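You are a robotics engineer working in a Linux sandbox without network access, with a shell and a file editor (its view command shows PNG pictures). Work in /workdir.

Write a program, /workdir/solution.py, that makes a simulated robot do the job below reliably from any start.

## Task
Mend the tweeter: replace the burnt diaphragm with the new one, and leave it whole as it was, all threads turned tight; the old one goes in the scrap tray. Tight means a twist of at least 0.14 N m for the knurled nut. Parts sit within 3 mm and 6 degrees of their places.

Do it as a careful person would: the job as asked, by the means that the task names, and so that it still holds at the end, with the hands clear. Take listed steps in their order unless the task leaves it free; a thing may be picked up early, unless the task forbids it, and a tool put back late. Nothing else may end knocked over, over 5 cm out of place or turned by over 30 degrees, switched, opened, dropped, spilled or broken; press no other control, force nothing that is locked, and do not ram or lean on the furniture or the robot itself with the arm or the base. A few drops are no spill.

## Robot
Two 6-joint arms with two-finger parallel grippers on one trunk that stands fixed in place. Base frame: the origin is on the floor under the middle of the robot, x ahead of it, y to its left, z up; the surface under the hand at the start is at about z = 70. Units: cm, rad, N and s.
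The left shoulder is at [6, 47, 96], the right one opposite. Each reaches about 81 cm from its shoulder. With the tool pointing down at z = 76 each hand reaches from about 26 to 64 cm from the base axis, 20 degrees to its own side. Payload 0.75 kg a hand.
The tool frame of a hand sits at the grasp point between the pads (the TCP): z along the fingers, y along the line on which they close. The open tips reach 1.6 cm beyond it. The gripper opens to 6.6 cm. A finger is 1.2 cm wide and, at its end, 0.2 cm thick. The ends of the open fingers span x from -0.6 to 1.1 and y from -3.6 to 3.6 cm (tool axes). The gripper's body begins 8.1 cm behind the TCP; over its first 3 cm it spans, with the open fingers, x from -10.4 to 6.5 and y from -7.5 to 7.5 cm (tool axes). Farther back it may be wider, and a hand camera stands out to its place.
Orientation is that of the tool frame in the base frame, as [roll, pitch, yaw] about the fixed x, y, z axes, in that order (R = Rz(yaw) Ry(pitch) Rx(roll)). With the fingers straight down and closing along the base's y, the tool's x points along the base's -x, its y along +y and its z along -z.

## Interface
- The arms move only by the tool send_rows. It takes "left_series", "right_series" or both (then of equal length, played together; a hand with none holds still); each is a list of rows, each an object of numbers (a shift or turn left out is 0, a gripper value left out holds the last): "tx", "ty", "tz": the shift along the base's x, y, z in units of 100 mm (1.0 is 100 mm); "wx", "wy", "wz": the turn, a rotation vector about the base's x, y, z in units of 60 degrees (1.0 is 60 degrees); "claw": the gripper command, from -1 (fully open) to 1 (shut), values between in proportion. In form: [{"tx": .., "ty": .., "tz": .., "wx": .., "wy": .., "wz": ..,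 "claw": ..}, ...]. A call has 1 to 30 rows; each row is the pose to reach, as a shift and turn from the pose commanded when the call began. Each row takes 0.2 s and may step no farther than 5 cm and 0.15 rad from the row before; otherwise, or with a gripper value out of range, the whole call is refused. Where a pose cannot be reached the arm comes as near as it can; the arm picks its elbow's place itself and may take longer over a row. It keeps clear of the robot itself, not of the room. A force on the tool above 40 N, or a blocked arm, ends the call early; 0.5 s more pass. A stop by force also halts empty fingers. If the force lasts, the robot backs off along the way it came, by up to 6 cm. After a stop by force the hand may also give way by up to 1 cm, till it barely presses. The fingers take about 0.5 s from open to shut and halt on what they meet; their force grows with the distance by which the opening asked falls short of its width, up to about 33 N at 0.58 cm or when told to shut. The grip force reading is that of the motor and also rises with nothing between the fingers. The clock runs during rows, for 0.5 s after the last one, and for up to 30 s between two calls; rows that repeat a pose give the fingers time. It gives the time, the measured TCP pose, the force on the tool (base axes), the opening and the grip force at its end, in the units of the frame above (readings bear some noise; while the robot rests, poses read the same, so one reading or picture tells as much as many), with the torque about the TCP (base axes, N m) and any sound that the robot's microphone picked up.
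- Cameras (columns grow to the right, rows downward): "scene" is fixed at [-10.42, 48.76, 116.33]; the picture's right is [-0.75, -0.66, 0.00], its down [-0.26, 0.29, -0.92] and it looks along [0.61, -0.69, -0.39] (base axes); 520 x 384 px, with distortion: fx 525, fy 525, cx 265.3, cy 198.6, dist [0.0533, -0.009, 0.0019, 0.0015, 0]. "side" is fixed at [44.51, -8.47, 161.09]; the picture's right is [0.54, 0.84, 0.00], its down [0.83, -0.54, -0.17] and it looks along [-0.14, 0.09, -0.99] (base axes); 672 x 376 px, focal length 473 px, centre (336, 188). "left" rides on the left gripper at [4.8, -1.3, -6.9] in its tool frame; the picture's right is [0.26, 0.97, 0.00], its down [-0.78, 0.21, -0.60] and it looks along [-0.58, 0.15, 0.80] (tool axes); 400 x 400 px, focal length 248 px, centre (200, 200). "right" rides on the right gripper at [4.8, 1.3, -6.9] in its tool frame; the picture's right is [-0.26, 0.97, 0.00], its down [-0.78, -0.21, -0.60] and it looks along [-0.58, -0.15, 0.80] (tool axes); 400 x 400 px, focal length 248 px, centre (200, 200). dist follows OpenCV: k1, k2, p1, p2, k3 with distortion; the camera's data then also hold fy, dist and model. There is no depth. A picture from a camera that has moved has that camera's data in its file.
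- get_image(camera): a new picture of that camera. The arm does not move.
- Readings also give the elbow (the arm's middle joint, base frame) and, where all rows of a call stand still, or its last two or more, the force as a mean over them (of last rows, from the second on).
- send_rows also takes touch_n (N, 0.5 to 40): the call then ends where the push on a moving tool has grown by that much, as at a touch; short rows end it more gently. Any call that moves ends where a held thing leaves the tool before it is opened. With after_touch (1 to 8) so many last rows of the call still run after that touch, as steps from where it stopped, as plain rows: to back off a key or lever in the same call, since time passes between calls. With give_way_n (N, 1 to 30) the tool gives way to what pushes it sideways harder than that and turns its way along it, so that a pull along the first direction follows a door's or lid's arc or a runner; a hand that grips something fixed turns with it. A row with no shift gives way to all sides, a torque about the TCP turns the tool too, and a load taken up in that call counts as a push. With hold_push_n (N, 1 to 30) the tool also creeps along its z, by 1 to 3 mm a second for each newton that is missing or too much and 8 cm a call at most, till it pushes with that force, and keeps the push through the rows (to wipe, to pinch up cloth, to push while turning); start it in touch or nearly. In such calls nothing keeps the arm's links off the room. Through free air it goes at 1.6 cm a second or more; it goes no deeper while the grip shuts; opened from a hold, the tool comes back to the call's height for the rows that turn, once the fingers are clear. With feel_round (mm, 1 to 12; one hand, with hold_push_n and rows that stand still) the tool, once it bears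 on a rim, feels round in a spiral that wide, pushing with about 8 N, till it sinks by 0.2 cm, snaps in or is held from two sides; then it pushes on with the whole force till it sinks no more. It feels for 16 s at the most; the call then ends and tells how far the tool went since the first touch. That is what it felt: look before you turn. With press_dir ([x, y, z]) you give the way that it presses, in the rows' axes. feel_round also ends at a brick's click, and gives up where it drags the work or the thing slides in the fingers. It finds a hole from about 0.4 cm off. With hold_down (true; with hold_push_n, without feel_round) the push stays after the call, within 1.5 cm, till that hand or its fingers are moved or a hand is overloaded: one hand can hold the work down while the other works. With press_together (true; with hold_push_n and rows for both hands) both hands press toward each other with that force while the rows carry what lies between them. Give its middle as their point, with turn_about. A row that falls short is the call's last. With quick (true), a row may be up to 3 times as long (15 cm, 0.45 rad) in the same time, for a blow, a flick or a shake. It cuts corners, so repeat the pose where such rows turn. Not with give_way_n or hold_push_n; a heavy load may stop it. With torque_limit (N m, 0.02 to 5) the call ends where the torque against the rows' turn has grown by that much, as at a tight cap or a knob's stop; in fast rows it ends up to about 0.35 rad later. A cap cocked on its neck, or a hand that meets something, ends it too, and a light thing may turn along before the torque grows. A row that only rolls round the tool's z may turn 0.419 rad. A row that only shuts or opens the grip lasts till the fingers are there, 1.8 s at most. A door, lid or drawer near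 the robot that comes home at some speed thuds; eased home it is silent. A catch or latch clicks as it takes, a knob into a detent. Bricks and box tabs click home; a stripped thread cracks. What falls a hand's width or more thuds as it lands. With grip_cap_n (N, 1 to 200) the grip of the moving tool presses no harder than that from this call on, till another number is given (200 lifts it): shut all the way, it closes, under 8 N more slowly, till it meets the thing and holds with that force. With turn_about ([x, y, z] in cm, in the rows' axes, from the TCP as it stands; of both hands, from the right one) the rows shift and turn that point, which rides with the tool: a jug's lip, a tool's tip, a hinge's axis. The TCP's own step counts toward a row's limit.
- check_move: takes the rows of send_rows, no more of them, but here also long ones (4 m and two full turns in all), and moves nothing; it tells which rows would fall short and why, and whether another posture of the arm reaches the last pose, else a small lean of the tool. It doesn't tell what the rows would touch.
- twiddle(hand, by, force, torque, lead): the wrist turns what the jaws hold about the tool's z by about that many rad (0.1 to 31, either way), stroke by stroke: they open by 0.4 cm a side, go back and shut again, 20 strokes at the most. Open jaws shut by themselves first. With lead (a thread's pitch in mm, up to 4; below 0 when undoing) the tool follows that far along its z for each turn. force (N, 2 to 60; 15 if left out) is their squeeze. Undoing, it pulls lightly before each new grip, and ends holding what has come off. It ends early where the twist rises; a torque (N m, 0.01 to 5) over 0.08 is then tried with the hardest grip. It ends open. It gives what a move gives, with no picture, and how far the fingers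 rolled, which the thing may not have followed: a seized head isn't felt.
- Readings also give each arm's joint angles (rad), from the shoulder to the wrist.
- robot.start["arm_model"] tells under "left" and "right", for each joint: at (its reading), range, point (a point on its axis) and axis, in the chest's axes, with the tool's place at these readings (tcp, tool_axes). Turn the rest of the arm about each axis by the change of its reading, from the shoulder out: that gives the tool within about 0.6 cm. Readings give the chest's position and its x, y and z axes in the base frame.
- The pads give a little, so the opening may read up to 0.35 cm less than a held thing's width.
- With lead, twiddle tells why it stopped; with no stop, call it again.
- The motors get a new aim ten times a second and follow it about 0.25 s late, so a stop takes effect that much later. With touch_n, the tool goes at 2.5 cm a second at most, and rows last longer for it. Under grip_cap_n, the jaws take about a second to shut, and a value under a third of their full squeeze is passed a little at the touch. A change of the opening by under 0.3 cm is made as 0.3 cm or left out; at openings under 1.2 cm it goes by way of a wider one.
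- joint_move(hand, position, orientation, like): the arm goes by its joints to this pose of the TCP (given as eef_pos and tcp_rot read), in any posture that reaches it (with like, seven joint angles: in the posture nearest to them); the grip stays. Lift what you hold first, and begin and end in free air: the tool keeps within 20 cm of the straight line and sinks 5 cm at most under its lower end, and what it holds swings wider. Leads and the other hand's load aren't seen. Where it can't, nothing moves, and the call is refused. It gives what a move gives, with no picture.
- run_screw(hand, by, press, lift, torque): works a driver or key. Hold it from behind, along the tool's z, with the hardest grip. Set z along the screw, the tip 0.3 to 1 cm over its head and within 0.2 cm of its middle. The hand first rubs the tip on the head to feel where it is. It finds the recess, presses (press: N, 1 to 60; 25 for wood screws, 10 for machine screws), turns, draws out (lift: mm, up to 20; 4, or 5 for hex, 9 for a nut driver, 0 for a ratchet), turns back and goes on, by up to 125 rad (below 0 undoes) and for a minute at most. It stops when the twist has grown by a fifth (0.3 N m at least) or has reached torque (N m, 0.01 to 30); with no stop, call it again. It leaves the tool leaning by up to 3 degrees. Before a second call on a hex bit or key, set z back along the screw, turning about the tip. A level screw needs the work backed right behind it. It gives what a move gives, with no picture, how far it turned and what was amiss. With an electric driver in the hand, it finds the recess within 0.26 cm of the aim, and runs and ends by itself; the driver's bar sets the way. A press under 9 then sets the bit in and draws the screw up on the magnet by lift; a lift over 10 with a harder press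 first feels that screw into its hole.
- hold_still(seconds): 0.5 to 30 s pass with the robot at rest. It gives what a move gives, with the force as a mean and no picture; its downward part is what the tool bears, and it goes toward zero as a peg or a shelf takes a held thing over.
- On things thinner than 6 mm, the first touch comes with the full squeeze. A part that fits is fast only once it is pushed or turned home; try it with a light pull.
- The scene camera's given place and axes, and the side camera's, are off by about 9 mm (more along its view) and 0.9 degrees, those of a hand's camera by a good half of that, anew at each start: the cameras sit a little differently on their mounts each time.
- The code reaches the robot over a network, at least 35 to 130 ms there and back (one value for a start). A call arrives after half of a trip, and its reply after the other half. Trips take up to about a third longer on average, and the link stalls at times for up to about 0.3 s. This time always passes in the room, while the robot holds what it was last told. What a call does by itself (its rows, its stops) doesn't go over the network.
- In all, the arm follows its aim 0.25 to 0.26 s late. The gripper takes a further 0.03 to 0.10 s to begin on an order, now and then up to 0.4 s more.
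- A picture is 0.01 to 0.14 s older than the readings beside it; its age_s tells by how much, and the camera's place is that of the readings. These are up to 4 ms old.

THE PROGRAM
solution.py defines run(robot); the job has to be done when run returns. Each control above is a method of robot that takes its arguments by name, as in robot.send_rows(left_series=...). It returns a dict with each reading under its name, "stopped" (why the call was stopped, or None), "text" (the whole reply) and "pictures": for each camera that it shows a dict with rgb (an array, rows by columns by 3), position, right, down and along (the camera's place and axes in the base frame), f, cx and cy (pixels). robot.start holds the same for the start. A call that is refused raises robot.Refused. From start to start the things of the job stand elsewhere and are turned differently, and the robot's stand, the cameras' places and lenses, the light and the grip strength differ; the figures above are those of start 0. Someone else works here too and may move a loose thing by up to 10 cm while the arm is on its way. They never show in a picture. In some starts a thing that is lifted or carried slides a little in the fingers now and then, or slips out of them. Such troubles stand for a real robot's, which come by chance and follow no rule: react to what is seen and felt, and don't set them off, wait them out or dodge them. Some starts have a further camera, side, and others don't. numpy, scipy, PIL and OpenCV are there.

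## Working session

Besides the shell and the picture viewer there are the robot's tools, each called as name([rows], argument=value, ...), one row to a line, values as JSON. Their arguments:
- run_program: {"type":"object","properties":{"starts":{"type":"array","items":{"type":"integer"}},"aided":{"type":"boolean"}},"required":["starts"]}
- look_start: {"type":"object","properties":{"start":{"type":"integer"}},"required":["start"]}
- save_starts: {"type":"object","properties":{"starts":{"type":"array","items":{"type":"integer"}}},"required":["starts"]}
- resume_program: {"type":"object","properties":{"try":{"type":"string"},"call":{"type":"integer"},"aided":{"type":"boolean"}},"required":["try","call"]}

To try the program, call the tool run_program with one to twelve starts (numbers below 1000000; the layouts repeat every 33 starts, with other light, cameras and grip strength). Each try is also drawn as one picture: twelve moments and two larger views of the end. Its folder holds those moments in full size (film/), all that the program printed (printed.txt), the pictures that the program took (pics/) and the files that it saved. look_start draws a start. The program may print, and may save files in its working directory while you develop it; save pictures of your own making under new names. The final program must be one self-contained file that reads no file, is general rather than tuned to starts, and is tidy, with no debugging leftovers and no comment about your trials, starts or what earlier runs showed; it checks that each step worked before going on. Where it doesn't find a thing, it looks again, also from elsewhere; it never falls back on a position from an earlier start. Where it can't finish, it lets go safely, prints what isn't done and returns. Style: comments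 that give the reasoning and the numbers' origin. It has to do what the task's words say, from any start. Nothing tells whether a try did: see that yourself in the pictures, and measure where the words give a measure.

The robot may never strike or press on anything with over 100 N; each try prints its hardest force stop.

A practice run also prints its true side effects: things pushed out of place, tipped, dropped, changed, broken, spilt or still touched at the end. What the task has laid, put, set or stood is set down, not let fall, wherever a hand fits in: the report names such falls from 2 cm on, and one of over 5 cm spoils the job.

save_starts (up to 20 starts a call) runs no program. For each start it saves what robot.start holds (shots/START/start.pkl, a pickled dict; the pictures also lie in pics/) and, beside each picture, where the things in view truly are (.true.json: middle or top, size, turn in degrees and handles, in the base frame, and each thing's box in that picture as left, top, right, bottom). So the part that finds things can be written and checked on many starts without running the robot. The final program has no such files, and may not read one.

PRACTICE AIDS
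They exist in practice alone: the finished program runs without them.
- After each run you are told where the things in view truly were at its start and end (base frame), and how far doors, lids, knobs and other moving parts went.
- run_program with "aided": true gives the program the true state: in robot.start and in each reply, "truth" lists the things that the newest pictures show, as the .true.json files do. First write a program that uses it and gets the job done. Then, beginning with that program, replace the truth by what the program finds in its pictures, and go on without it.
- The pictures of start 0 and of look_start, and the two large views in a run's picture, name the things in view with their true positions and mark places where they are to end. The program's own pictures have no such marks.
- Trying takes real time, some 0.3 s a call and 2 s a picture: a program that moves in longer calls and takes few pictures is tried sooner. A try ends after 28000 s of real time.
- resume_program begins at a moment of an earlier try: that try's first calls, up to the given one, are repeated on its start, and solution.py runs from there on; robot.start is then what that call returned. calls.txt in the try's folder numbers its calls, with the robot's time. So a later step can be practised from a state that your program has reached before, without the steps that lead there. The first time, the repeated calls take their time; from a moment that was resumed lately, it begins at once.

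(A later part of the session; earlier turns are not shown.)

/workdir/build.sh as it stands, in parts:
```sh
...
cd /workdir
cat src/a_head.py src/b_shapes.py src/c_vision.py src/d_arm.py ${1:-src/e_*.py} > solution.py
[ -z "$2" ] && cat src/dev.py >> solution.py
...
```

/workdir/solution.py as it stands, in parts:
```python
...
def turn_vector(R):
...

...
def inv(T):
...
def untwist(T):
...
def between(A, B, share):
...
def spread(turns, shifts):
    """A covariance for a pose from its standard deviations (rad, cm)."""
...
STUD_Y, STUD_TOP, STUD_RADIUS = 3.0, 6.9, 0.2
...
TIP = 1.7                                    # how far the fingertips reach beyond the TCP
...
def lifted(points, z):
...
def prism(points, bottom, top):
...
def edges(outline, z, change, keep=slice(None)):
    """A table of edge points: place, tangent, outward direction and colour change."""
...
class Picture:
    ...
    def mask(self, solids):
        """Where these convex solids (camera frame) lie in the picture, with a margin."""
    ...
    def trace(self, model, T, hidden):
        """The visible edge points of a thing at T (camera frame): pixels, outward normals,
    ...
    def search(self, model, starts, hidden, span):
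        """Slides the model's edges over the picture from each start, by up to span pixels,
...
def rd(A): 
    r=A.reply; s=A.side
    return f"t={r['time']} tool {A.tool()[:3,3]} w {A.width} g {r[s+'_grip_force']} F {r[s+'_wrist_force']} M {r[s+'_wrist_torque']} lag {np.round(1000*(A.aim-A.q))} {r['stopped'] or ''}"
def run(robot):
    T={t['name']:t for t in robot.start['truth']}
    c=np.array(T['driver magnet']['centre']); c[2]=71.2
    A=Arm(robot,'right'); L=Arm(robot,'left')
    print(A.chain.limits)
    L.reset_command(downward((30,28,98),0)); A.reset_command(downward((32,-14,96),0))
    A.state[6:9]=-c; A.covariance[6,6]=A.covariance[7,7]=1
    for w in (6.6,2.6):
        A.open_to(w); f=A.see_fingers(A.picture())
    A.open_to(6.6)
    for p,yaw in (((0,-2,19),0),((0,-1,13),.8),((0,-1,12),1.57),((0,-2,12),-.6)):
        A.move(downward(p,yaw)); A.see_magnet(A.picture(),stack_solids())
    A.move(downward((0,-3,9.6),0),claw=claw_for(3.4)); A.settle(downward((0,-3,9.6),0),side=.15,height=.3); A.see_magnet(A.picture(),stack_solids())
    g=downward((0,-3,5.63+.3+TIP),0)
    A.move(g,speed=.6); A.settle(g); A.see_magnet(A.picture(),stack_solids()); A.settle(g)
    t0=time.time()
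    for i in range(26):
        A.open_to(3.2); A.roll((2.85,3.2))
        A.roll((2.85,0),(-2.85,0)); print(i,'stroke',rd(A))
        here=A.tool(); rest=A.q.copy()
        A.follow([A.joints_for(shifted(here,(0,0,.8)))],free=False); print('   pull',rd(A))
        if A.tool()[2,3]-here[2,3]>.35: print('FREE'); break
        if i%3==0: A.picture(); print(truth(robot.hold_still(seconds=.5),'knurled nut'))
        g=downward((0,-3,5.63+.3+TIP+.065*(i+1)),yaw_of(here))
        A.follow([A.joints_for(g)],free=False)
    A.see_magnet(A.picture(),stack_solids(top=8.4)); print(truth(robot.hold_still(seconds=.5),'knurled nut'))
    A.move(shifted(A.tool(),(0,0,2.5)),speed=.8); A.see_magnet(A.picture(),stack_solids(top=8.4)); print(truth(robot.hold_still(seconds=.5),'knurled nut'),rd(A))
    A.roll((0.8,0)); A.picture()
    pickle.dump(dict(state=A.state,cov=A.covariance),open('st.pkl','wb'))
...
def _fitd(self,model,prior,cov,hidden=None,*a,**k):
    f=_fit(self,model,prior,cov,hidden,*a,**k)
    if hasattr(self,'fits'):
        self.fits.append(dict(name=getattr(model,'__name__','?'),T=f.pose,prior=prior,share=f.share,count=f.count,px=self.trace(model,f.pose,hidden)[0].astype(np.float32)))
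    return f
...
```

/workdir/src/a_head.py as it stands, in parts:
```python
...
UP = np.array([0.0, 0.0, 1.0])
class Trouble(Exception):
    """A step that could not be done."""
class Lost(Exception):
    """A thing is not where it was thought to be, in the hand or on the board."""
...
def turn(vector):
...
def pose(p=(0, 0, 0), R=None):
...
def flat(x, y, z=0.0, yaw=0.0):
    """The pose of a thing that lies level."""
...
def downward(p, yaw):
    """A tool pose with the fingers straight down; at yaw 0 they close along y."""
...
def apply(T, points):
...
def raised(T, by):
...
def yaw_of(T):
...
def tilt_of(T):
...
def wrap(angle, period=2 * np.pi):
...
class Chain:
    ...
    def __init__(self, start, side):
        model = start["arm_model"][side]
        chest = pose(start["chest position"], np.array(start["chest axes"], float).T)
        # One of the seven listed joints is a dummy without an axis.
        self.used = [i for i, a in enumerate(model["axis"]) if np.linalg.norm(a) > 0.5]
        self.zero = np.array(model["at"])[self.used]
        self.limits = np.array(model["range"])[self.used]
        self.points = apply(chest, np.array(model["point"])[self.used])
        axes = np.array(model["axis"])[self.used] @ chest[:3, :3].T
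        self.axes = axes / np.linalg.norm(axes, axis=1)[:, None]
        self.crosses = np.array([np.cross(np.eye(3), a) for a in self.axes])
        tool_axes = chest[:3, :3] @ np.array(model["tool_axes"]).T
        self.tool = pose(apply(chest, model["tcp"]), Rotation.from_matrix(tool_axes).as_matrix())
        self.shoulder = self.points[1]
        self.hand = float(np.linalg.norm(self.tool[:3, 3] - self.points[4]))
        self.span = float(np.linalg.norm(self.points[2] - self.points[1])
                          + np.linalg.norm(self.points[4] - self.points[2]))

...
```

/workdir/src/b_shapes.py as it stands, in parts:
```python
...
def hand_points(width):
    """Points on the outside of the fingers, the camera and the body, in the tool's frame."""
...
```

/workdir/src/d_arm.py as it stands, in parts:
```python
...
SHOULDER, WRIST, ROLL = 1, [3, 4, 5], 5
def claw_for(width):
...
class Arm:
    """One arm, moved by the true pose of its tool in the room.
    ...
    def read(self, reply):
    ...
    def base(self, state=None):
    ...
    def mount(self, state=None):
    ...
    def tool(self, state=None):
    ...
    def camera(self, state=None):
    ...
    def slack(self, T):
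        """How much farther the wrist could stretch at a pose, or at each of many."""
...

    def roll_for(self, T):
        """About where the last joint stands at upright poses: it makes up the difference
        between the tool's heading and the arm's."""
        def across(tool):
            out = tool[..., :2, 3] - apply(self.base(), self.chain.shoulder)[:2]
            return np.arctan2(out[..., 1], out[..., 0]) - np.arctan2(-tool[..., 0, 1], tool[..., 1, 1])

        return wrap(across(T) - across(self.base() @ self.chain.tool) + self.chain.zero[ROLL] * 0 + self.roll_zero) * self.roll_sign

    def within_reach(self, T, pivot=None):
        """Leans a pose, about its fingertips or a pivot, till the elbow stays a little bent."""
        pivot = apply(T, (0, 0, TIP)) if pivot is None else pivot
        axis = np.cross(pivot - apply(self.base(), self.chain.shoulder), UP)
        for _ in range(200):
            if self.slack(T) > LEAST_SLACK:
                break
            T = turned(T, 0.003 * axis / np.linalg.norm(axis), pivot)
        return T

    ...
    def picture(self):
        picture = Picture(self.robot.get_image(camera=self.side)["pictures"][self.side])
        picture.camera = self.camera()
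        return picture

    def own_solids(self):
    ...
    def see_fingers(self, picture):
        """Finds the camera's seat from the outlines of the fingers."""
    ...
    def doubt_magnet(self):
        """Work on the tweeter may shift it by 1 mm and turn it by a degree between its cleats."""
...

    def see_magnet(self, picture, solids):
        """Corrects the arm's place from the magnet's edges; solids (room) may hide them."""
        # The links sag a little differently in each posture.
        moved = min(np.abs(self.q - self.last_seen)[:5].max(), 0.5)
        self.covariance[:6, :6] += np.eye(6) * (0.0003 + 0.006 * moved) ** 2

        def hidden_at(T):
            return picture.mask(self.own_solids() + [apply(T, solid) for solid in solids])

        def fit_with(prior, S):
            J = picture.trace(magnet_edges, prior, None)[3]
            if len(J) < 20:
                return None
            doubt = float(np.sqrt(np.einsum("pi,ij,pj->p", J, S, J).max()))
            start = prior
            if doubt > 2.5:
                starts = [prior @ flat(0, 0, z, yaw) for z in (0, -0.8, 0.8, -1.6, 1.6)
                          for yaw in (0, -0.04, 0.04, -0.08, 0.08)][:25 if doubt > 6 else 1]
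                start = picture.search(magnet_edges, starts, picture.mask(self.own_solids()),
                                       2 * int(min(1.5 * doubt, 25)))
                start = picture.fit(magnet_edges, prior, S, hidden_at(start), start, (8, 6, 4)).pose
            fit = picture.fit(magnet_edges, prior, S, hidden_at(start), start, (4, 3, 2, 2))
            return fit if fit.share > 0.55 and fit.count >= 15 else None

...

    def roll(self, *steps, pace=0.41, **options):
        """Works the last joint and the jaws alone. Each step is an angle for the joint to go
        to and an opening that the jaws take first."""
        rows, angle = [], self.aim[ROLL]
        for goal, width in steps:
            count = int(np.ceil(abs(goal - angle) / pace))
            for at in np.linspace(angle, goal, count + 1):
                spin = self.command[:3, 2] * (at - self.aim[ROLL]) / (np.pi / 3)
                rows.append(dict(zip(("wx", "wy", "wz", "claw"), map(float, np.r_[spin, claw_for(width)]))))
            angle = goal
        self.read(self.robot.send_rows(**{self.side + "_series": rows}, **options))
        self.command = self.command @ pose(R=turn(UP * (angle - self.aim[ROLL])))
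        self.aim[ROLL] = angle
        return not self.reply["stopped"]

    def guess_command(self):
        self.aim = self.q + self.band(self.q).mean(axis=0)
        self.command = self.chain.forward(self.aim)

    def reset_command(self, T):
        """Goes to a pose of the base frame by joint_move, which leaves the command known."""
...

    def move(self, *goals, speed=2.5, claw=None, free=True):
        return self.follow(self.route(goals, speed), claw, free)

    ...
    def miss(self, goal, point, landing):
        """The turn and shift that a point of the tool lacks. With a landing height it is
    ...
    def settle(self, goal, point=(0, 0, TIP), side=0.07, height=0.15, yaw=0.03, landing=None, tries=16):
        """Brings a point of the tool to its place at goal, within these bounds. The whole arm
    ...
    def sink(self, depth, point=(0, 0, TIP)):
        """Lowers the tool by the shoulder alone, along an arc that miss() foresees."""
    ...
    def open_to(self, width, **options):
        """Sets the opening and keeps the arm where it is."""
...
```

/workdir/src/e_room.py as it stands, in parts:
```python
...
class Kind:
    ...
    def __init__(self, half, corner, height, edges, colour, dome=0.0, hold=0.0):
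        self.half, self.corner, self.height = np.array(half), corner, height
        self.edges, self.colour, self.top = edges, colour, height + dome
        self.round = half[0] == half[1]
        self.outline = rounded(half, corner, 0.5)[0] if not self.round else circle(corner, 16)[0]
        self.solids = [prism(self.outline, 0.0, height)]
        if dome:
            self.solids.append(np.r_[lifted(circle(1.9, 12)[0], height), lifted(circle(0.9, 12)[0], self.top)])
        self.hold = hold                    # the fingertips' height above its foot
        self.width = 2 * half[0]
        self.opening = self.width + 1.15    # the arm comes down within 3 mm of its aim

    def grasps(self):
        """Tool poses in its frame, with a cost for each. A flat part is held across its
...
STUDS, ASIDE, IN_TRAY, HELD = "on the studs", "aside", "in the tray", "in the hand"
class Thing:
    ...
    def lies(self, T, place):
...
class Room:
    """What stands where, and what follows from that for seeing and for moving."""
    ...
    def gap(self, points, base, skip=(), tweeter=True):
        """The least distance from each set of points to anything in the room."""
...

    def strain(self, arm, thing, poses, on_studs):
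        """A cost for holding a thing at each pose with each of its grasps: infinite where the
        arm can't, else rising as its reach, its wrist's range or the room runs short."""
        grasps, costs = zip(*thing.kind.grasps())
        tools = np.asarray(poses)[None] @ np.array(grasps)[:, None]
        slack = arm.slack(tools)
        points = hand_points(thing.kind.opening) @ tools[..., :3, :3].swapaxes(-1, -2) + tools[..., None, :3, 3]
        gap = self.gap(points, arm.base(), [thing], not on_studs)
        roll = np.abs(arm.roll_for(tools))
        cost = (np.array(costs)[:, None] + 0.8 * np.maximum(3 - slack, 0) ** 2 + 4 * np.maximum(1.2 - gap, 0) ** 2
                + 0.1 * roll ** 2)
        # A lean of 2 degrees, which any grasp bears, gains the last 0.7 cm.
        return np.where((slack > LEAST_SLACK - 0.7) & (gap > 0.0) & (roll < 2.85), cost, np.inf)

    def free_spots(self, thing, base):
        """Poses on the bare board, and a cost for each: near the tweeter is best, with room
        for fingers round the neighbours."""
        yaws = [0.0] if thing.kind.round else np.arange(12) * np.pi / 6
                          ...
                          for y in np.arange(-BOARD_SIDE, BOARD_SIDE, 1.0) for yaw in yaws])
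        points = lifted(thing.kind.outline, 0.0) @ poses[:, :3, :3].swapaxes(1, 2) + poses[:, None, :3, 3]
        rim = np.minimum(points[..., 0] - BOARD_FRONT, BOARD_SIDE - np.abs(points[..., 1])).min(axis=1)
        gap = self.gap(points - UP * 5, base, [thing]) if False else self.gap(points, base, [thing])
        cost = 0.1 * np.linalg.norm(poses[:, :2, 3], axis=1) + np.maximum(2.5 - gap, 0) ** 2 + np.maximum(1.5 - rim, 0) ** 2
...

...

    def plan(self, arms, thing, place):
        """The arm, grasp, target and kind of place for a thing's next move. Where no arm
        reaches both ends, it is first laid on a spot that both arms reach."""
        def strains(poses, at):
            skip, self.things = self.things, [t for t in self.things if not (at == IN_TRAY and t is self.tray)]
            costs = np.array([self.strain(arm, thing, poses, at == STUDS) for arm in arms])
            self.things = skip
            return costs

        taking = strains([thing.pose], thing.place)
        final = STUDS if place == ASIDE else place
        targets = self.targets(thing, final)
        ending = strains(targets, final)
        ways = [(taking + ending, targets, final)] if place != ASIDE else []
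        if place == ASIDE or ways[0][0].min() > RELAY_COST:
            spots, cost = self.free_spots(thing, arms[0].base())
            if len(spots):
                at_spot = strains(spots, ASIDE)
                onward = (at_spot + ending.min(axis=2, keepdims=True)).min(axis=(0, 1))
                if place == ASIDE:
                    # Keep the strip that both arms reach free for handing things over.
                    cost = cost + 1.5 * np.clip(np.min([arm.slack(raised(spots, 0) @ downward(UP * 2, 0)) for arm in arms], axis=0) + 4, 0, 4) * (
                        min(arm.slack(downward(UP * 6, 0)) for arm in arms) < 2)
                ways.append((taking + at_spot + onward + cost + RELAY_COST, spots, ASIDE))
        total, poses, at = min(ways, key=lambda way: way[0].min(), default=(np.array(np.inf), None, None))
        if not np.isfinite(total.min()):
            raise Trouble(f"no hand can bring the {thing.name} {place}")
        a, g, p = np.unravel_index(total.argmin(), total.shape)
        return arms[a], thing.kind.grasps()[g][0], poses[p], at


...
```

```bash
cd /workdir && python3 - <<'E'
s=open('src/d_arm.py').read()
old=s[s.index('    def roll_for(self'):s.index('    def within_reach(self')]
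s=s.replace(old,'''    def roll_for(self, T):
        """How far the wrist is rolled, clockwise, at upright poses: it makes up the difference
        between the arm's heading and the tool's."""
        out = T[..., :2, 3] - apply(self.base(), self.chain.shoulder)[:2]
        return wrap(np.arctan2(out[..., 1], out[..., 0]) - np.arctan2(-T[..., 0, 1], T[..., 1, 1]))

''')
old=s[s.index('    def roll(self'):s.index('    def guess_command')]
s=s.replace(old,'''    def roll(self, *steps, pace=0.41, **options):
        """Works the wrist's roll and the jaws alone. Each step is an angle to roll to
        (clockwise from above, by pace a row) and an opening that the jaws take first."""
        rows, first = [], self.chain.clockwise * self.aim[ROLL]
        angle = first
        for goal, width in steps:
            for at in np.linspace(angle, goal, int(np.ceil(abs(goal - angle) / pace)) + 1):
                spin = self.command[:3, 2] * (at - first) / (np.pi / 3)
                rows.append(dict(zip(("wx", "wy", "wz", "claw"), map(float, np.r_[spin, claw_for(width)]))))
            angle = goal
        self.read(self.robot.send_rows(**{self.side + "_series": rows}, **options))
        self.command = self.command @ pose(R=turn(UP * (angle - first)))
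        self.aim[ROLL] = self.chain.clockwise * angle
        return not self.reply["stopped"]

    def rolled(self):
        return self.chain.clockwise * self.q[ROLL]

''')
open('src/d_arm.py','w').write(s)
s=open('src/a_head.py').read()
s=s.replace('''        self.shoulder = self.points[1]
''','''        self.shoulder = self.points[1]
        self.clockwise = float(np.sign(self.axes[-1] @ self.tool[:3, 2]))   # the arms are mirrored
''')
open('src/a_head.py','w').write(s)

s=open('src/e_room.py').read()
s=s.replace("gap = self.gap(points - UP * 5, base, [thing]) if False else self.gap(points, base, [thing])","gap = self.gap(points, base, [thing])")
s=s.replace('''    def strain(self, arm, thing, poses, on_studs):''','''    def strain(self, arm, thing, poses, place):''')
s=s.replace("gap = self.gap(points, arm.base(), [thing], not on_studs)","gap = self.gap(points, arm.base(), [thing, self.tray] if place == IN_TRAY else [thing], place != STUDS)")
old=s[s.index('    def plan(self'):]
s=s.replace(old,'''    def plan(self, arms, thing, place):
        """The arm, grasp, target and kind of place for a thing's next move. Where no arm
        reaches both ends well, it is first laid on a spot that both arms reach."""
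        def strains(poses, at):
            return np.array([self.strain(arm, thing, poses, at) for arm in arms])

        relay = 6.0
        taking = strains([thing.pose], thing.place)
        final = STUDS if place == ASIDE else place
        targets = self.targets(thing, final)
        ending = strains(targets, final)
        ways = [] if place == ASIDE else [(taking + ending, targets, final)]
        if place == ASIDE or ways[0][0].min() > relay:
            spots, cost = self.free_spots(thing, arms[0].base())
            if len(spots):
                there = strains(spots, ASIDE)
                onward = (there + ending.min(axis=2, keepdims=True)).min(axis=(0, 1))
                if place == ASIDE and min(arm.slack(downward(UP * 6, 0)) for arm in arms) < 2:
                    # One arm barely reaches the tweeter: keep the strip that both reach free.
                    shared = np.min([arm.slack(spots @ downward(UP * 2, 0)) for arm in arms], axis=0)
                    cost = cost + 1.5 * np.clip(shared + 4, 0, 4)
                ways.append((taking + there + onward + cost + relay, spots, ASIDE))
        total, poses, at = min(ways, key=lambda way: way[0].min(), default=(np.array(np.inf), None, None))
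        if not np.isfinite(total.min()):
            raise Trouble(f"no hand can bring the {thing.name} {place}")
        a, g, p = np.unravel_index(total.argmin(), total.shape)
        return arms[a], thing.kind.grasps()[g][0], poses[p], at

''')
open('src/e_room.py','w').write(s)
E
cat > plantest.py <<'E'
import pickle,json,glob,sys,time,numpy as np
for f in ('a_head','b_shapes','c_vision','d_arm','e_room'): exec(open(f'src/{f}.py').read())
np.set_printoptions(precision=1,suppress=True,linewidth=200)
class R: pass
for s in map(int,sys.argv[1:]):
    r=R(); r.start=pickle.load(open(f'shots/{s}/start.pkl','rb')); T={}
    for f in glob.glob(f'shots/{s}/pics/*.true.json'): T.update({t['name']:t for t in json.load(open(f))['things']})
    c=np.array(T['driver magnet']['centre']);c[2]=71.2
    arms=[Arm(r,'right'),Arm(r,'left')]
    for a in arms: a.state[6:9]=-c
    room=Room()
    for th,n in ((room.tray,'scrap tray'),(room.new,'new diaphragm')):
        th.rest=flat(*(np.array(T[n]['centre'])-c)[:2],0,np.radians(T[n]['yaw']+90))
    t0=time.time(); out=[]
    try:
      for th,pl in [(n,ASIDE) for n in room.nuts]+[(room.cover,ASIDE),(room.burnt,IN_TRAY),(room.new,STUDS),(room.cover,STUDS)]+[(n,STUDS) for n in room.nuts]:
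        for k in range(4):
            arm,g,tg,at=room.plan(arms,th,pl)
            sl=min(arm.slack(th.pose@g),arm.slack(tg@g)); lean=np.degrees(np.pi-tilt_of(g))
            out.append(f"{th.name[:3]}:{arm.side[0]}"+(f"({tg[0,3]:.0f},{tg[1,3]:.0f},{np.degrees(yaw_of(tg)):.0f})" if at==ASIDE else '')+f"s{sl:.1f}"+(f"L{lean:.0f}" if lean>1 else ''))
            th.lies(tg,at)
            if at==pl: break
    except Trouble as e: out.append('TROUBLE '+str(e))
    print(s,c[:2],' '.join(out),f'{time.time()-t0:.0f}s')
E
python3 plantest.py $(seq 0 32)
```

```text
0 [43.5 -2. ] rig:r(-5,-8,-0)s4.2 lef:l(-8,14,-0)s1.2 cov:r(-8,-16,180)s2.2 bur:ls1.8L9 new:rs2.2 cov:rs2.2 rig:rs4.2 lef:ls1.2 2s
1 [43.5 -2. ] rig:r(0,-10,-0)s4.2 lef:l(-8,14,-0)s1.2 cov:r(0,-18,90)s2.2 bur:ls1.8L9 new:rs2.2 cov:rs2.2 rig:rs4.2 lef:ls1.2 2s
2 [43.5  8. ] rig:l(-9,4,-0)s4.2 lef:l(-9,8,-0)s8.5 cov:l(-9,16,-0)s6.2 bur:ls6.3 new:r(-8,-10,30)s6.0 new:ls3.3 cov:ls6.2 rig:ls4.2 lef:ls8.5 2s
3 [43.5  8. ] rig:l(-9,4,-0)s4.2 lef:l(-9,8,-0)s8.5 cov:l(-9,16,-0)s6.3 bur:ls6.3 new:ls0.1 cov:ls6.3 rig:ls4.2 lef:ls8.5 3s
4 [38.5 -2. ] rig:r(-0,-10,-0)s7.4 lef:r(-5,-10,-0)s2.5 cov:r(-9,-16,-0)s4.8 bur:ls2.1 new:rs4.8 cov:rs4.8 rig:rs7.4 lef:rs2.5 1s
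5 [38.5 -2. ] rig:r(-0,-10,-0)s7.4 lef:r(-5,-10,-0)s2.6 cov:r(-8,-16,-0)s4.8 bur:ls2.1 new:rs4.8 cov:rs4.8 rig:rs7.4 lef:rs2.6 1s
6 [38.5  8. ] rig:l(-8,6,-0)s7.4 lef:l(-8,12,-0)s12.0 cov:l(-9,18,-0)s9.6 bur:ls9.6 new:ls0.6 cov:ls9.6 rig:ls7.4 lef:ls12.0 1s
7 [33.5 -2. ] rig:r(4,-14,-0)s10.3 lef:r(-0,-16,-0)s5.2 cov:r(-1,-18,-30)s7.6 bur:ls4.1 new:rs7.6 cov:rs7.6 rig:rs10.3 lef:rs5.2 1s
8 [43.5 -2. ] rig:r(-0,-10,-0)s4.2 lef:l(-8,14,-0)s1.2 cov:r(-8,-10,150)s2.2 bur:ls1.8L9 new:rs2.2 cov:rs2.2 rig:rs4.2 lef:ls1.2 2s
9 [43.5 -2. ] rig:r(-0,-10,-0)s4.2 lef:l(-8,14,-0)s1.2 cov:r(-9,-10,180)s2.2 bur:ls1.8L9 new:rs2.2 cov:rs2.2 rig:rs4.2 lef:ls1.2 2s
10 [33.5 -2. ] rig:r(-2,-16,-0)s10.3 lef:r(4,-16,-0)s5.2 cov:r(-4,-18,-60)s7.6 bur:ls4.1 new:rs7.6 cov:rs7.6 rig:rs10.3 lef:rs5.2 1s
11 [38.5  3. ] rig:r(4,-10,-0)s3.4 lef:l(1,20,-0)s8.2 cov:l(-9,-8,-0)s2.8 bur:ls5.6 new:rs2.1L5 cov:ls2.8 rig:rs3.4 lef:ls8.2 1s
12 [43.5 -2. ] rig:r(-10,-10,-0)s4.2 lef:l(-8,14,-0)s1.2 cov:r(-7,-18,90)s2.2 bur:ls1.8L9 new:rs2.2 cov:rs2.2 rig:rs4.2 lef:ls1.2 2s
13 [38.5 -2. ] rig:r(-0,-10,-0)s7.4 lef:r(-5,-10,-0)s2.5 cov:r(-9,-16,-0)s4.8 bur:ls2.0 new:rs4.8 cov:rs4.8 rig:rs7.4 lef:rs2.5 1s
14 [43.5 -2. ] rig:r(-0,-10,-0)s4.2 lef:l(-8,14,-0)s1.2 cov:r(-8,-10,150)s2.2 bur:ls1.8L9 new:rs2.2 cov:rs2.2 rig:rs4.2 lef:ls1.2 2s
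15 [38.5  3. ] rig:r(3,-10,-0)s3.4 lef:l(-8,10,-0)s8.2 cov:l(-9,18,-0)s5.6 bur:ls5.7 new:rs2.1L5 cov:ls5.6 rig:rs3.4 lef:ls8.2 1s
16 [38.5 -2. ] rig:r(-0,-10,-0)s7.4 lef:r(4,-12,-0)s2.6 cov:r(-8,-10,-30)s4.8 bur:ls2.0 new:rs4.8 cov:rs4.8 rig:rs7.4 lef:rs2.6 1s
17 [33.5 -2. ] rig:r(-0,-10,-0)s10.3 lef:r(-5,-8,-0)s5.2 cov:r(1,-10,-90)s7.6 bur:ls4.2 new:rs7.6 cov:rs7.6 rig:rs10.3 lef:rs5.2 1s
18 [38.5  3. ] rig:r(3,-10,-0)s3.4 lef:l(-8,10,-0)s8.2 cov:l(-9,18,-0)s5.6 bur:ls5.7 new:rs2.1L5 cov:ls5.6 rig:rs3.4 lef:ls8.2 1s
19 [43.5  3. ] rig:r(-0,-10,-0)s0.4 lef:l(-8,8,-0)s4.9 cov:l(-9,16,-0)s2.5 bur:ls2.5 new:rs1.1L9 cov:ls2.5 rig:rs0.4 lef:ls4.9 2s
20 [43.5 -2. ] rig:r(-8,-8,-0)s4.2 lef:l(-8,14,-0)s1.2 cov:r(1,-20,90)s2.2 bur:ls1.8L9 new:rs2.2 cov:rs2.2 rig:rs4.2 lef:ls1.2 2s
21 [38.5 -2. ] rig:r(-4,-10,-0)s7.4 lef:r(1,-8,-0)s2.5 cov:r(-8,-16,-0)s4.8 bur:ls2.0 new:rs4.8 cov:rs4.8 rig:rs7.4 lef:rs2.5 1s
22 [33.5  3. ] rig:r(-0,-10,-0)s6.1 lef:l(-5,-8,-0)s3.5 cov:r(0,-10,30)s3.2 bur:ls8.4 new:rs3.3 cov:rs3.2 rig:rs6.1 lef:ls3.5 1s
23 [43.5  8. ] rig:l(-9,4,-0)s4.2 lef:l(-9,8,-0)s8.5 cov:l(-9,16,-0)s6.3 bur:ls6.3 new:ls0.2 cov:ls6.3 rig:ls4.2 lef:ls8.5 2s
24 [38.5 -2. ] rig:r(-0,-10,-0)s7.4 lef:r(-5,-10,-0)s2.6 cov:r(-8,-16,-30)s4.8 bur:ls2.1 new:rs4.8 cov:rs4.8 rig:rs7.4 lef:rs2.6 1s
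25 [43.5 -2. ] rig:r(-0,-10,-0)s4.2 lef:l(-8,14,-0)s1.2 cov:r(3,-16,180)s2.2 bur:ls1.8L9 new:rs2.2 cov:rs2.2 rig:rs4.2 lef:ls1.2 2s
26 [33.5 -2. ] rig:r(-0,-10,-0)s10.3 lef:r(-5,-8,-0)s5.2 cov:r(1,-10,-90)s7.6 bur:ls4.1 new:rs7.6 cov:rs7.6 rig:rs10.3 lef:rs5.2 1s
27 [43.5 -2. ] rig:r(-6,-8,-0)s4.2 lef:l(-8,14,-0)s1.2 cov:r(-8,-8,90)s2.2 bur:ls1.8L9 new:rs2.2 cov:rs2.2 rig:rs4.2 lef:ls1.2 2s
28 [43.5  3. ] rig:l(-8,8,-0)s0.4 lef:l(-9,14,-0)s5.0 cov:l(-8,8,-0)s2.5 bur:ls2.6 new:rs1.0L9 cov:ls2.5 rig:ls0.4 lef:ls5.0 3s
29 [43.5 -2. ] rig:r(-7,-8,-0)s4.2 lef:l(-8,14,-0)s1.2 cov:r(-9,-18,180)s2.2 bur:ls1.8L9 new:rs2.2 cov:rs2.2 rig:rs4.2 lef:ls1.2 2s
30 [43.5  3. ] rig:r(-0,-10,-0)s0.4 lef:l(-8,8,-0)s5.0 cov:l(-9,16,-0)s2.5 bur:ls2.6 new:rs0.6L9 cov:ls2.5 rig:rs0.4 lef:ls5.0 3s
31 [43.5 -2. ] rig:r(-0,-10,-0)s4.2 lef:l(-8,14,-0)s1.2 cov:r(-8,-10,150)s2.2 bur:ls1.8L9 new:rs2.2 cov:rs2.2 rig:rs4.2 lef:ls1.2 3s
32 [33.5  3. ] rig:l(-5,-8,-0)s3.5 lef:l(-6,8,-0)s11.1 cov:r(-6,-18,-90)s3.2 bur:ls8.4 new:rs3.3 cov:rs3.2 rig:ls3.5 lef:ls11.1 1s
```

```bash
cd /workdir && python3 - <<'E'
s=open('src/e_room.py').read()
s=s.replace('''        self.solids = [prism(self.outline, 0.0, height)]
''','''        self.solids = [prism(self.outline, 0.0, height)]
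        self.foot = lifted(np.r_[self.outline, 0.5 * self.outline[::3], [(0, 0)]], 0.0)
''')
s=s.replace("points = lifted(thing.kind.outline, 0.0) @ poses","points = thing.kind.foot @ poses")
s=s.replace("relay = 6.0","relay = 3.0")
open('src/e_room.py','w').write(s)
E
cat > src/f_job.py <<'E'

# ---------------------------------------------------------------- the job

STROKE = 2.85          # rad to either side; the wrist's range is 3.05
NUT_FREE = 0.45        # cm that a nut climbs, in about six turns, before it comes off
SHUT = 0.0


class Job:
    def __init__(self, robot):
        self.robot = robot
        self.arms = [Arm(robot, "right"), Arm(robot, "left")]
        self.room = Room()
        self.working = None

    # ---- seeing

    def look(self, arm):
        picture = arm.picture()
        picture.magnet = arm.see_magnet(picture, self.room.solids(magnet=False))
        return picture

    def hidden(self, arm, picture, thing, height):
        solids = [apply(inv(picture.camera), solid) for solid in self.room.solids([thing], height)]
        return picture.mask(arm.own_solids() + solids)

    def measure(self, arm, picture, thing, expected, doubt, turns=(0.0,), span=0.0):
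        """Fits a thing near an expected pose; gives its pose in the room, or None."""
        kind = thing.kind
        prior = inv(picture.camera) @ expected
        if prior[2, 3] < 3:
            return None
        hidden = self.hidden(arm, picture, thing, expected[2, 3] + kind.height)
        fits = [picture.fit(kind.edges, prior, doubt, hidden, None, (5, 4, 3, 2, 2))]
        if span and fits[0].share < 0.8:
            start = picture.search(kind.edges, [prior @ flat(0, 0, 0, yaw) for yaw in turns], hidden,
                                   2 * int(span * picture.f / prior[2, 3] / 2 + 1))
            fits.append(picture.fit(kind.edges, prior, doubt, hidden, start, (6, 4, 3, 2, 2)))
        fit = max(fits, key=lambda fit: fit.share * fit.count)
        if fit.share < 0.5 or fit.count < 0.3 * len(kind.edges(inv(prior)[:3, 3])):
            return None
        return picture.camera @ fit.pose

    def see_lying(self, arm, picture, thing):
        """Measures a thing that lies about where it was last seen."""
        T = self.measure(arm, picture, thing, thing.pose, spread((0.01, 0.01, 0.002 if thing.kind.round else 0.2), (1, 1, 0.08)),
                         (0.0,) if thing.kind.round else (0, 0.12, -0.12), 1.2)
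        if T is None:
            raise Lost(f"the {thing.name} is not where it was")
        thing.rest = flat(*T[:2, 3], thing.rest[2, 3], yaw_of(T))

    def feel_held(self, thing):
        if thing.arm.width < thing.kind.width - 0.7:
            raise Lost(f"the {thing.name} has slipped out of the fingers")

    def see_held(self, thing):
        """Measures how a thing sits in the fingers. They centre it; it may slide between them
        and swing about the line on which they close."""
        arm = thing.arm
        self.feel_held(thing)
        picture = self.look(arm)
        R = np.kron(np.eye(2), thing.grip[:3, :3])
        doubt = R.T @ spread((0.01, 0.05, 0.002 if thing.kind.round else 0.03), (0.3, 0.06, 0.15)) @ R
        T = self.measure(arm, picture, thing, picture.camera @ inv(arm.mount()) @ thing.grip, doubt, span=0.8)
        if T is not None:
            thing.grip = arm.mount() @ inv(picture.camera) @ T
        return T is not None

    # ---- moving

    def home(self, arm):
        return downward((30, 30 * arm.sign, 97), 0)

    def take_turn(self, arm):
        """Only one hand is over the board at a time."""
        if self.working not in (None, arm):
            self.travel(self.working, self.working.base() @ self.home(self.working))
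        self.working = arm

    def travel(self, arm, goal, width=None):
        """Goes to a pose by the lowest way that clears everything."""
        start, goal = arm.tool(), arm.within_reach(goal)
        points = hand_points(max(arm.width, width or 0))
        held = [thing for thing in self.room.things if thing.arm is arm]
        for thing in held:
            points = np.r_[points, apply(thing.grip, thing.kind.foot)]
        for height in np.arange(min(start[2, 3], goal[2, 3]), 32, 0.5):
            first, last = (arm.within_reach(raised(T, max(height - T[2, 3], 0))) for T in (start, goal))
            way = arm.sweep(first, last)
            if self.room.gap(np.array([apply(T, points) for T in way]), arm.base()).min() > 0.8:
                break
        goals = [T for T, other in ((first, start), (last, goal)) if T[2, 3] - other[2, 3] > 0.2] + [goal]
        arm.move(*goals, speed=1.5 if held else 3.5, claw=None if width is None else claw_for(width))
        for thing in held:
            self.feel_held(thing)

    def view(self, arm, point, height, yaw, width=None):
        """Looks at a point from a height above it."""
        self.take_turn(arm)
        point = np.array(point, float)
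        # The fingers leave the upper half of the picture free; its middle looks 15 degrees ahead.
        T = downward(point + UP * height, yaw) @ pose((0.27 * (height + 6.9) - 4.8, 0, 0))
        self.travel(arm, arm.within_reach(T, point), width)
        return self.look(arm)

    # ---- taking and leaving things

    def approach(self, arm, thing, grasp):
        """Brings the open fingers round a thing, looking on the way. False if it has moved
        so far that the grasp must be planned anew."""
        self.take_turn(arm)
        planned = thing.pose
        clear = thing.kind.top - thing.kind.hold + 0.8 if thing.place != STUDS else STUD_TOP + 0.9 - thing.pose[2, 3] - thing.kind.hold
        for _ in range(3):
            aimed = thing.pose
            self.travel(arm, raised(aimed @ grasp, clear), thing.kind.opening)
            picture = self.look(arm)
            if thing.place == STUDS:
                break
            self.see_lying(arm, picture, thing)
            if np.abs(untwist(inv(planned) @ thing.pose) * [0, 0, 5, 1, 1, 0]).max() > 1.0:
                return False
            if np.linalg.norm((thing.pose - aimed)[:2, 3]) < 0.4:
                break
        goal = thing.pose @ grasp
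        arm.settle(raised(goal, clear), side=0.2, height=0.4, yaw=0.05)
        arm.move(goal, speed=0.8)
        arm.settle(goal, side=0.15, height=0.15, yaw=0.04)
        picture = self.look(arm)
        if thing.place != STUDS:
            self.see_lying(arm, picture, thing)
        arm.settle(thing.pose @ grasp, side=0.08 if thing.kind.round else 0.15, height=0.15, yaw=0.04)
        return True

    def grip(self, arm, thing):
        arm.open_to(SHUT)
        if abs(arm.width - thing.kind.width + 0.15) > 0.35:
            arm.open_to(thing.kind.opening)
            arm.move(raised(arm.tool(), 3))
            raise Lost(f"the fingers didn't close on the {thing.name}")

    def lift(self, arm, thing):
        """Lifts what the fingers have closed on, straight up till it is clear."""
        clear = STUD_TOP + 0.8 - thing.pose[2, 3] if thing.place == STUDS else 1.2
        thing.grip = inv(arm.tool()) @ thing.pose
        thing.grip[1, 3] = 0
        thing.arm, thing.place = arm, HELD
        arm.move(raised(arm.tool(), clear), speed=0.4, free=False)
        self.see_held(thing)

    def unscrew(self, arm, nut):
        """Turns a nut off its thread; a light pull after each late stroke tells when."""
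        axis = nut.seat[:3, 3]
        for stroke in range(16):
            arm.roll((STROKE, nut.kind.opening), (STROKE, SHUT))
            self.grip(arm, nut)
            arm.roll((-STROKE, SHUT))
            climbed = min(0.065 * (stroke + 1), NUT_FREE)
            if stroke >= 6:
                before = arm.tool()
                arm.move(raised(before, 0.5), free=False)
                if arm.tool()[2, 3] - before[2, 3] > 0.25:
                    nut.rest = flat(*axis + UP * (climbed + arm.tool()[2, 3] - before[2, 3]))
                    return
            if stroke in (2, 5) or stroke >= 6:
                arm.open_to(nut.kind.opening)
                arm.settle(downward(axis + UP * (climbed + nut.kind.hold + TIP), yaw_of(arm.tool())), side=0.1, yaw=1)
        arm.open_to(nut.kind.opening)
        raise Trouble(f"the {nut.name} doesn't come off")

    def release(self, thing, T, place):
        """Lets go, rises clear of the thing and sees that it lies as meant."""
        arm = thing.arm
        arm.open_to(thing.kind.opening)
        thing.lies(T, place)
        clear = STUD_TOP + 0.9 - T[2, 3] if place == STUDS else 3.0 if place == IN_TRAY else thing.kind.top + 0.8
        arm.move(raised(arm.tool(), clear), speed=0.8)
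        self.see_lying(arm, self.look(arm), thing)

    def set_down(self, thing, target, place):
        arm = thing.arm
        self.travel(arm, raised(target, 3.2 if place == IN_TRAY else 1.2) @ inv(thing.grip))
        self.see_held(thing)
        goal = target @ inv(thing.grip)
        arm.settle(raised(goal, 0.7), side=0.3, height=0.3, yaw=0.05)
        # The arm is soft: aiming 3 mm too low lands the thing for sure, with under 8 N.
        arm.move(raised(goal, -0.3), speed=0.3, free=False)
        self.feel_held(thing)
        self.release(thing, flat(*thing.pose[:2, 3], target[2, 3], yaw_of(thing.pose)), place)

    def onto_studs(self, thing, target):
        """Brings a part's holes over the studs and lowers it as far as it goes."""
        arm = thing.arm
        above = raised(target, STUD_TOP + 0.45 - target[2, 3])
        self.travel(arm, raised(above, 0.5) @ inv(thing.grip))
        for attempt in range(6):
            for side in (0.15, 0.045):
                self.see_held(thing)
                arm.settle(above @ inv(thing.grip), thing.grip[:3, 3], side, 0.2,
                           1 if thing.kind.round else 0.012, landing=STUD_TOP)
            self.see_held(thing)
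            arm.settle(above @ inv(thing.grip), thing.grip[:3, 3], 0.045, 0.3,
                       1 if thing.kind.round else 0.012, landing=STUD_TOP)
            arm.sink(thing.pose[2, 3] - STUD_TOP + 0.5, thing.grip[:3, 3])
            self.see_held(thing)
            if thing.pose[2, 3] < STUD_TOP - 0.2 and tilt_of(thing.pose) < 0.08:
                break
            arm.move(raised(above, 0.3) @ inv(thing.grip), speed=0.4, free=False)
        else:
            raise Trouble(f"the {thing.name} doesn't go onto the studs")
        stop = raised(target, NUT_FREE if thing.kind.round else 0)
        arm.move(raised(stop, -0.3) @ inv(thing.grip), speed=0.25, free=False)
        self.see_held(thing)
        return thing.pose[2, 3] - stop[2, 3]

    def screw_down(self, arm, nut):
        axis = nut.seat[:3, 3]
        arm.roll((STROKE, SHUT))
        nut.lies(raised(nut.seat, NUT_FREE), STUDS)
        for stroke in range(12):
            arm.open_to(nut.kind.opening)
            if stroke in (0, 3):
                arm.settle(downward(axis + UP * (0.3 * (stroke == 0) + 0.4 + TIP), yaw_of(arm.tool())), side=0.1, yaw=1)
            arm.roll((-STROKE, nut.kind.opening), (-STROKE, SHUT), grip_cap_n=10)
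            arm.roll((-STROKE, SHUT), (STROKE, SHUT), grip_cap_n=10)
            if abs(arm.reply[arm.side + "_wrist_torque"][2]) > 0.09 and stroke > 3:
                break
        nut.rest = nut.seat

    def bring(self, thing, place):
        """Takes a thing to a place, finding it again whenever it is lost."""
        for _ in range(10):
            try:
                if thing.pose is None:
                    self.find(thing)
                arm, grasp, target, at = self.room.plan(self.arms, thing, place)
                if not self.approach(arm, thing, grasp):
                    continue
                if thing.kind.round and thing.place == STUDS:
                    self.unscrew(arm, thing)
                else:
                    self.grip(arm, thing)
                if thing.place == STUDS:
                    for each in self.arms:
                        each.doubt_magnet()
                self.lift(arm, thing)
                if thing.kind.round:
                    thing.grip = thing.grip @ flat(0, 0, 0, yaw_of(arm.tool() @ inv(grasp)) - yaw_of(thing.pose))
                if at != STUDS:
                    self.set_down(thing, target, at)
                elif thing.kind.round:
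                    self.onto_studs(thing, target)
                    self.screw_down(arm, thing)
                    arm.open_to(thing.kind.opening, grip_cap_n=200)
                    arm.move(raised(arm.tool(), 2.0))
                    self.look(arm)
                else:
                    self.onto_studs(thing, target)
                    self.release(thing, target, STUDS)
                if at == place:
                    return
            except Lost as news:
                print(f"Looking again: {news}.")
                thing.lies(None, ASIDE)
        raise Trouble(f"the {thing.name} couldn't be brought {place}")

    def survey(self):
        for arm in self.arms:
            arm.reset_command(self.home(arm))
        for arm in self.arms:
            self.locate(arm)
            for height, yaw, width in ((14, 0.0, 3.3), (8, 1.2 * arm.sign, 6.6), (8, -0.9 * arm.sign, 5.9)):
                picture = self.view(arm, (0, 0, 4), height, yaw, width)
            picture = self.view(arm, (-2, 14 * arm.sign, 0), 22, 0.0)
        for thing in (self.room.tray, self.room.new):
            self.find(thing)

    def steps(self):
        room = self.room
        return [(nut, ASIDE) for nut in room.nuts] + [
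            (room.cover, ASIDE), (room.burnt, IN_TRAY), (room.new, STUDS), (room.cover, STUDS)] + [
            (nut, STUDS) for nut in room.nuts]

E
python3 - <<'E'
s=open('/workdir/src/d_arm.py').read()
s=s.replace('''    def move(self, *goals''','''    def sweep(self, start, goal):
        """Poses, about 1 cm or 0.15 rad apart, that the tool passes between two."""
        rolls = self.roll_for(np.array([start, goal]))
        detour = rolls[1] - rolls[0] - wrap(rolls[1] - rolls[0])
        count = int(max(np.linalg.norm((goal - start)[:3, 3]), abs(rolls[1] - rolls[0]) / 0.15)) + 2
        return [between(start, goal, share) @ flat(0, 0, 0, share * detour) for share in np.linspace(0, 1, count)]

    def move(self, *goals''')
open('/workdir/src/d_arm.py','w').write(s)
E
cat > src/dev.py <<'E'

# ---- development wrapper
import pickle, time, os, base64, copy, traceback
np.set_printoptions(precision=2,suppress=True,linewidth=200)
DEV=dict(pics=[],calls=[],n=0,truth={},checkpoints={})
class Proxy:
    def __init__(s,r): s.r=r; s.start=r.start; s.note(r.start)
    def note(s,o):
        seen={}
        for t in o.get('truth') or []:
            if 'centre' in t: seen.setdefault(t['name'],[]).append(t)
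        DEV['truth'].update(seen); DEV['time']=o.get('time')
    def __getattr__(s,name):
        f=getattr(s.r,name)
        def g(**k):
            o=f(**k); DEV['n']+=1; s.note(o)
            if name!='get_image':
                if o.get('stopped'): print(f'   #{DEV["n"]} t={o["time"]} STOPPED',o['stopped'])
                snd=[l for l in o['text'].split('\n') if 'sound' in l.lower() or 'hear' in l.lower() or 'microph' in l.lower()]
                if snd: print(f'   #{DEV["n"]} t={o["time"]} SOUND',snd)
            return o
        return g
def true_pose(thing,near=None):
    T=DEV['truth']; n={'cover':'black back cover'}.get(thing.name,'knurled nut' if 'nut' in thing.name else thing.name)
    if n not in T or 'driver magnet' not in T: return None
    m=T['driver magnet'][0]; M=flat(*m['centre'][:2],71.2,np.radians(m['yaw']+90))
    c=[(inv(M)@flat(*t['centre'][:2],t['centre'][2]-t['size'][2]/2,np.radians(t['yaw']+90)),t['tilt']) for t in T[n]]
    return min(c,key=lambda x:np.linalg.norm((x[0]-near)[:3,3])) if near is not None else c[0]
def fmt(T): return f"{T[:3,3]} y{np.degrees(yaw_of(T)):.1f} t{np.degrees(tilt_of(T)):.1f}"
def versus(thing,T):
    t=true_pose(thing,T)
    return '' if t is None else f" true {t[0][:3,3]} y{np.degrees(yaw_of(t[0])):.0f} t{t[1]}"
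def rd(A):
    r=A.reply; s=A.side
    return f"tool {A.tool()[:3,3]} w{A.width} g{r[s+'_grip_force']} F{r[s+'_wrist_force']} M{r[s+'_wrist_torque']} lag{np.round(1000*(A.aim-A.q)).astype(int)}"
def hd(): return f"#{DEV['n']} t={DEV['time']}"
def patch(cls,name):
    def deco(f):
        old=getattr(cls,name,None); setattr(cls,name,lambda s,*a,**k:f(old,s,*a,**k))
    return deco
@patch(Arm,'picture')
def _(old,s):
    p=old(s); p.fits=[]; p.id=len(DEV['pics'])
    DEV['pics'].append(dict(rgb=p.rgb,side=s.side,q=s.q.copy(),state=s.state.copy(),cov=s.covariance.copy(),width=s.width,camera=p.camera.copy(),mount=s.mount(),fits=p.fits,t=s.reply['time'],call=DEV['n'],truth=copy.deepcopy(DEV['truth']),
        things=[(t.name,t.place,None if t.pose is None else t.pose.copy()) for t in DEV['job'].room.things],f=p.f,centre=p.centre))
    return p
@patch(Picture,'fit')
def _(old,s,model,prior,cov,hidden=None,*a,**k):
    f=old(s,model,prior,cov,hidden,*a,**k)
    if hasattr(s,'fits'): s.fits.append(dict(name=getattr(model,'__name__','?'),T=f.pose,prior=prior,cov=cov,share=f.share,count=f.count,px=s.trace(model,f.pose,hidden)[0].astype(np.float32)))
    return f
@patch(Arm,'play')
def _(old,s,aims,claw=None,**k):
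    r=old(s,aims,claw,**k)
    DEV['calls'].append(dict(side=s.side,t=s.reply['time'],q=s.q.copy(),aim=s.aim.copy(),tool=s.tool(),width=s.width,n=len(aims),learned=s.learned.copy(),call=DEV['n']))
    return r
@patch(Arm,'roll')
def _(old,s,*a,**k):
    r=old(s,*a,**k); print(f'   {hd()} roll {s.rolled():.2f}',rd(s)); return r
@patch(Arm,'sink')
def _(old,s,*a,**k):
    r=old(s,*a,**k); print(f'   {hd()} sink {a[0]:.2f}',rd(s)); return r
@patch(Arm,'move')
def _(old,s,*a,**k):
    r=old(s,*a,**k)
    if not k.get('free',True): print(f'   {hd()} push to {a[-1][:3,3]}',rd(s))
    return r
@patch(Arm,'open_to')
def _(old,s,w,**k):
    r=old(s,w,**k)
    if w==0: print(f'   {hd()} shut',rd(s))
    return r
@patch(Arm,'see_magnet')
def _(old,s,picture,solids):
    c=s.camera(); f=old(s,picture,solids)
    if f is None:
        if picture.fits: print(f'   {hd()} pic {picture.id} {s.side[0]} magnet not seen',[(round(x["share"],2),x['count']) for x in picture.fits if x['name']=='magnet_edges'])
    else:
        d=picture.camera@inv(c); DEV['pics'][picture.id]['camera']=picture.camera.copy()
        print(f'   {hd()} pic {picture.id} {s.side[0]} magnet {f.share:.2f}/{f.count} innov mm',np.round(10*(apply(d,s.tool()[:3,3])-s.tool()[:3,3]),1),'deg',np.round(np.degrees(turn_vector(d[:3,:3])),1))
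    return f
@patch(Arm,'settle')
def _(old,s,goal,point=(0,0,TIP),*a,**k):
    n=DEV['n']; r=old(s,goal,point,*a,**k); point=np.array(point,float); m=s.miss(s.within_reach(goal,apply(goal,point)),point,k.get('landing'))
    if DEV['n']>n: print(f'   {hd()} settle {r} calls {DEV["n"]-n} miss mm',np.round(10*m[3:],1),'deg',np.round(np.degrees(m[:3]),1))
    return r
@patch(Job,'measure')
def _(old,s,arm,picture,thing,expected,*a,**k):
    n=len(picture.fits); T=old(s,arm,picture,thing,expected,*a,**k)
    print(f'   {hd()} pic {picture.id} {thing.name} ({thing.place})',' '.join(f"{x['share']:.2f}/{x['count']}" for x in picture.fits[n:]),'NOT SEEN at '+fmt(expected) if T is None else fmt(T)+f' d{(T-expected)[:3,3]}',versus(thing,expected))
    return T
@patch(Room,'plan')
def _(old,s,arms,thing,place):
    r=old(s,arms,thing,place); print(f'{hd()} PLAN {thing.name} {place}: {r[0].side} grasp yaw {np.degrees(yaw_of(thing.pose@r[1])):.0f} lean {180-np.degrees(tilt_of(r[1])):.0f} -> {fmt(r[2])} {r[3]}'); return r
def checkpoint(job,k):
    for a in job.arms: a.robot=None; a.reply={x:y for x,y in a.reply.items() if x!='pictures'}
    rb=job.robot; job.robot=None
    def plain(o): return {x:y for x,y in o.__dict__.items() if x not in('chain','kind','arm')}
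    DEV['checkpoints'][k]=copy.deepcopy(dict(k=k,n=DEV['n'],truth=DEV['truth'],arms=[plain(a) for a in job.arms],things=[plain(t) for t in job.room.things],working=job.working and job.arms.index(job.working),
        extra={x:y for x,y in job.__dict__.items() if x not in('robot','arms','room','working')},start={x:y for x,y in rb.start.items() if x!='pictures'}))
    job.robot=rb
    for a in job.arms: a.robot=rb
    print(f'=== checkpoint {k} at call {DEV["n"]} t={DEV["time"]}')
def restore(robot):
    c=pickle.loads(base64.b64decode(RESUME)); robot.start=c['start']; job=Job(robot); DEV['n']=c['n']; DEV['truth']={**c['truth'],**DEV['truth']}
    for a,d in zip(job.arms,c['arms']): a.__dict__.update(d); a.robot=robot
    for t,d in zip(job.room.things,c['things']): t.__dict__.update(d)
    job.__dict__.update(c['extra']); job.working=None if c['working'] is None else job.arms[c['working']]
    return job,c['k']
E
cat > x3.py <<'E'
@patch(Job,'locate')
def _(old,s,arm):
    c=np.array(DEV['truth']['driver magnet'][0]['centre']); c[2]=71.2
    arm.state[6:9]=-c; arm.covariance[6,6]=arm.covariance[7,7]=1
    s.take_turn(arm)
    for w,p,yaw in ((6.6,(31,8*arm.sign,99),-.25*arm.sign),(2.6,(31,8*arm.sign,99),-.25*arm.sign)):
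        arm.move(arm.base()@downward(p,yaw),claw=claw_for(w)); pic=arm.picture(); f=arm.see_fingers(pic); print('fingers',f and f.share)
    pic.camera=arm.camera(); arm.see_magnet(pic,s.room.solids(magnet=False))
@patch(Job,'find')
def _(old,s,thing):
    arm=s.working; s.view(arm,(-2,14*arm.sign,0),22,0.0) if thing not in (s.room.tray,s.room.new) else None
    T=true_pose(thing)[0]; thing.lies(flat(*T[:2,3],0,yaw_of(T)),ASIDE)
def run(robot):
    robot=Proxy(robot)
    try:
        if RESUME: job,first=restore(robot); DEV['job']=job
        else: job=DEV['job']=Job(robot); job.survey(); first=0
        for k,(thing,place) in list(enumerate(job.steps()))[first:LAST]:
            checkpoint(job,k); job.bring(thing,place)
            if k==2: job.view(job.working,(-2,-14,0),22,0.0); job.view(job.working,(-2,-6,0),22,0.0)
        checkpoint(job,LAST)
    except Exception: traceback.print_exc(); print(traceback.format_exc())
    finally: DEV.pop('job',0); pickle.dump(DEV,open('dev.pkl','wb'))
E
cat > build.sh <<'E'
#!/bin/sh
# ./build.sh final | ./build.sh harness.py [LAST [RUN CHECKPOINT]]
cd /workdir
cat src/[a-g]_*.py > solution.py
if [ "$1" != final ]; then
cat src/dev.py $1 >> solution.py
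python3 - "$@" <<'P'
import sys,glob,pickle,base64
a=sys.argv[1:]; r=''
if len(a)>2:
    c=pickle.load(open(glob.glob(f'runs/{a[2]}*/dev.pkl')[0],'rb'))['checkpoints'][int(a[3])]; r=base64.b64encode(pickle.dumps(c)).decode(); print('resume at call',c['n'])
open('solution.py','a').write(f'LAST={a[1] if len(a)>1 else 8}\nRESUME={r!r}\n')
P
fi
python3 -c "exec(open('solution.py').read())"
E
./build.sh x3.py 6; python3 plantest.py 28 3 6 23
```

```text
28 [43.5  3. ] rig:l(-8,8,-0)s0.4 lef:l(-9,14,-0)s5.0 cov:l(-9,-0,-0)s2.5 bur:ls2.6 new:rs1.0L9 cov:ls2.5 rig:ls0.4 lef:ls5.0 5s
3 [43.5  8. ] rig:l(-9,4,-0)s4.2 lef:l(-9,8,-0)s8.5 cov:l(-9,16,-0)s6.3 bur:ls6.3 new:r(-8,-10,30)s2.6 new:ls3.3 cov:ls6.3 rig:ls4.2 lef:ls8.5 3s
6 [38.5  8. ] rig:l(-8,6,-0)s7.4 lef:l(-8,12,-0)s12.0 cov:l(-9,18,-0)s9.6 bur:ls9.6 new:ls0.6 cov:ls9.6 rig:ls7.4 lef:ls12.0 4s
23 [43.5  8. ] rig:l(-9,4,-0)s4.2 lef:l(-9,8,-0)s8.5 cov:l(-9,16,-0)s6.3 bur:ls6.3 new:r(-8,-10,-150)s4.6 new:ls3.3 cov:ls6.3 rig:ls4.2 lef:ls8.5 3s
```

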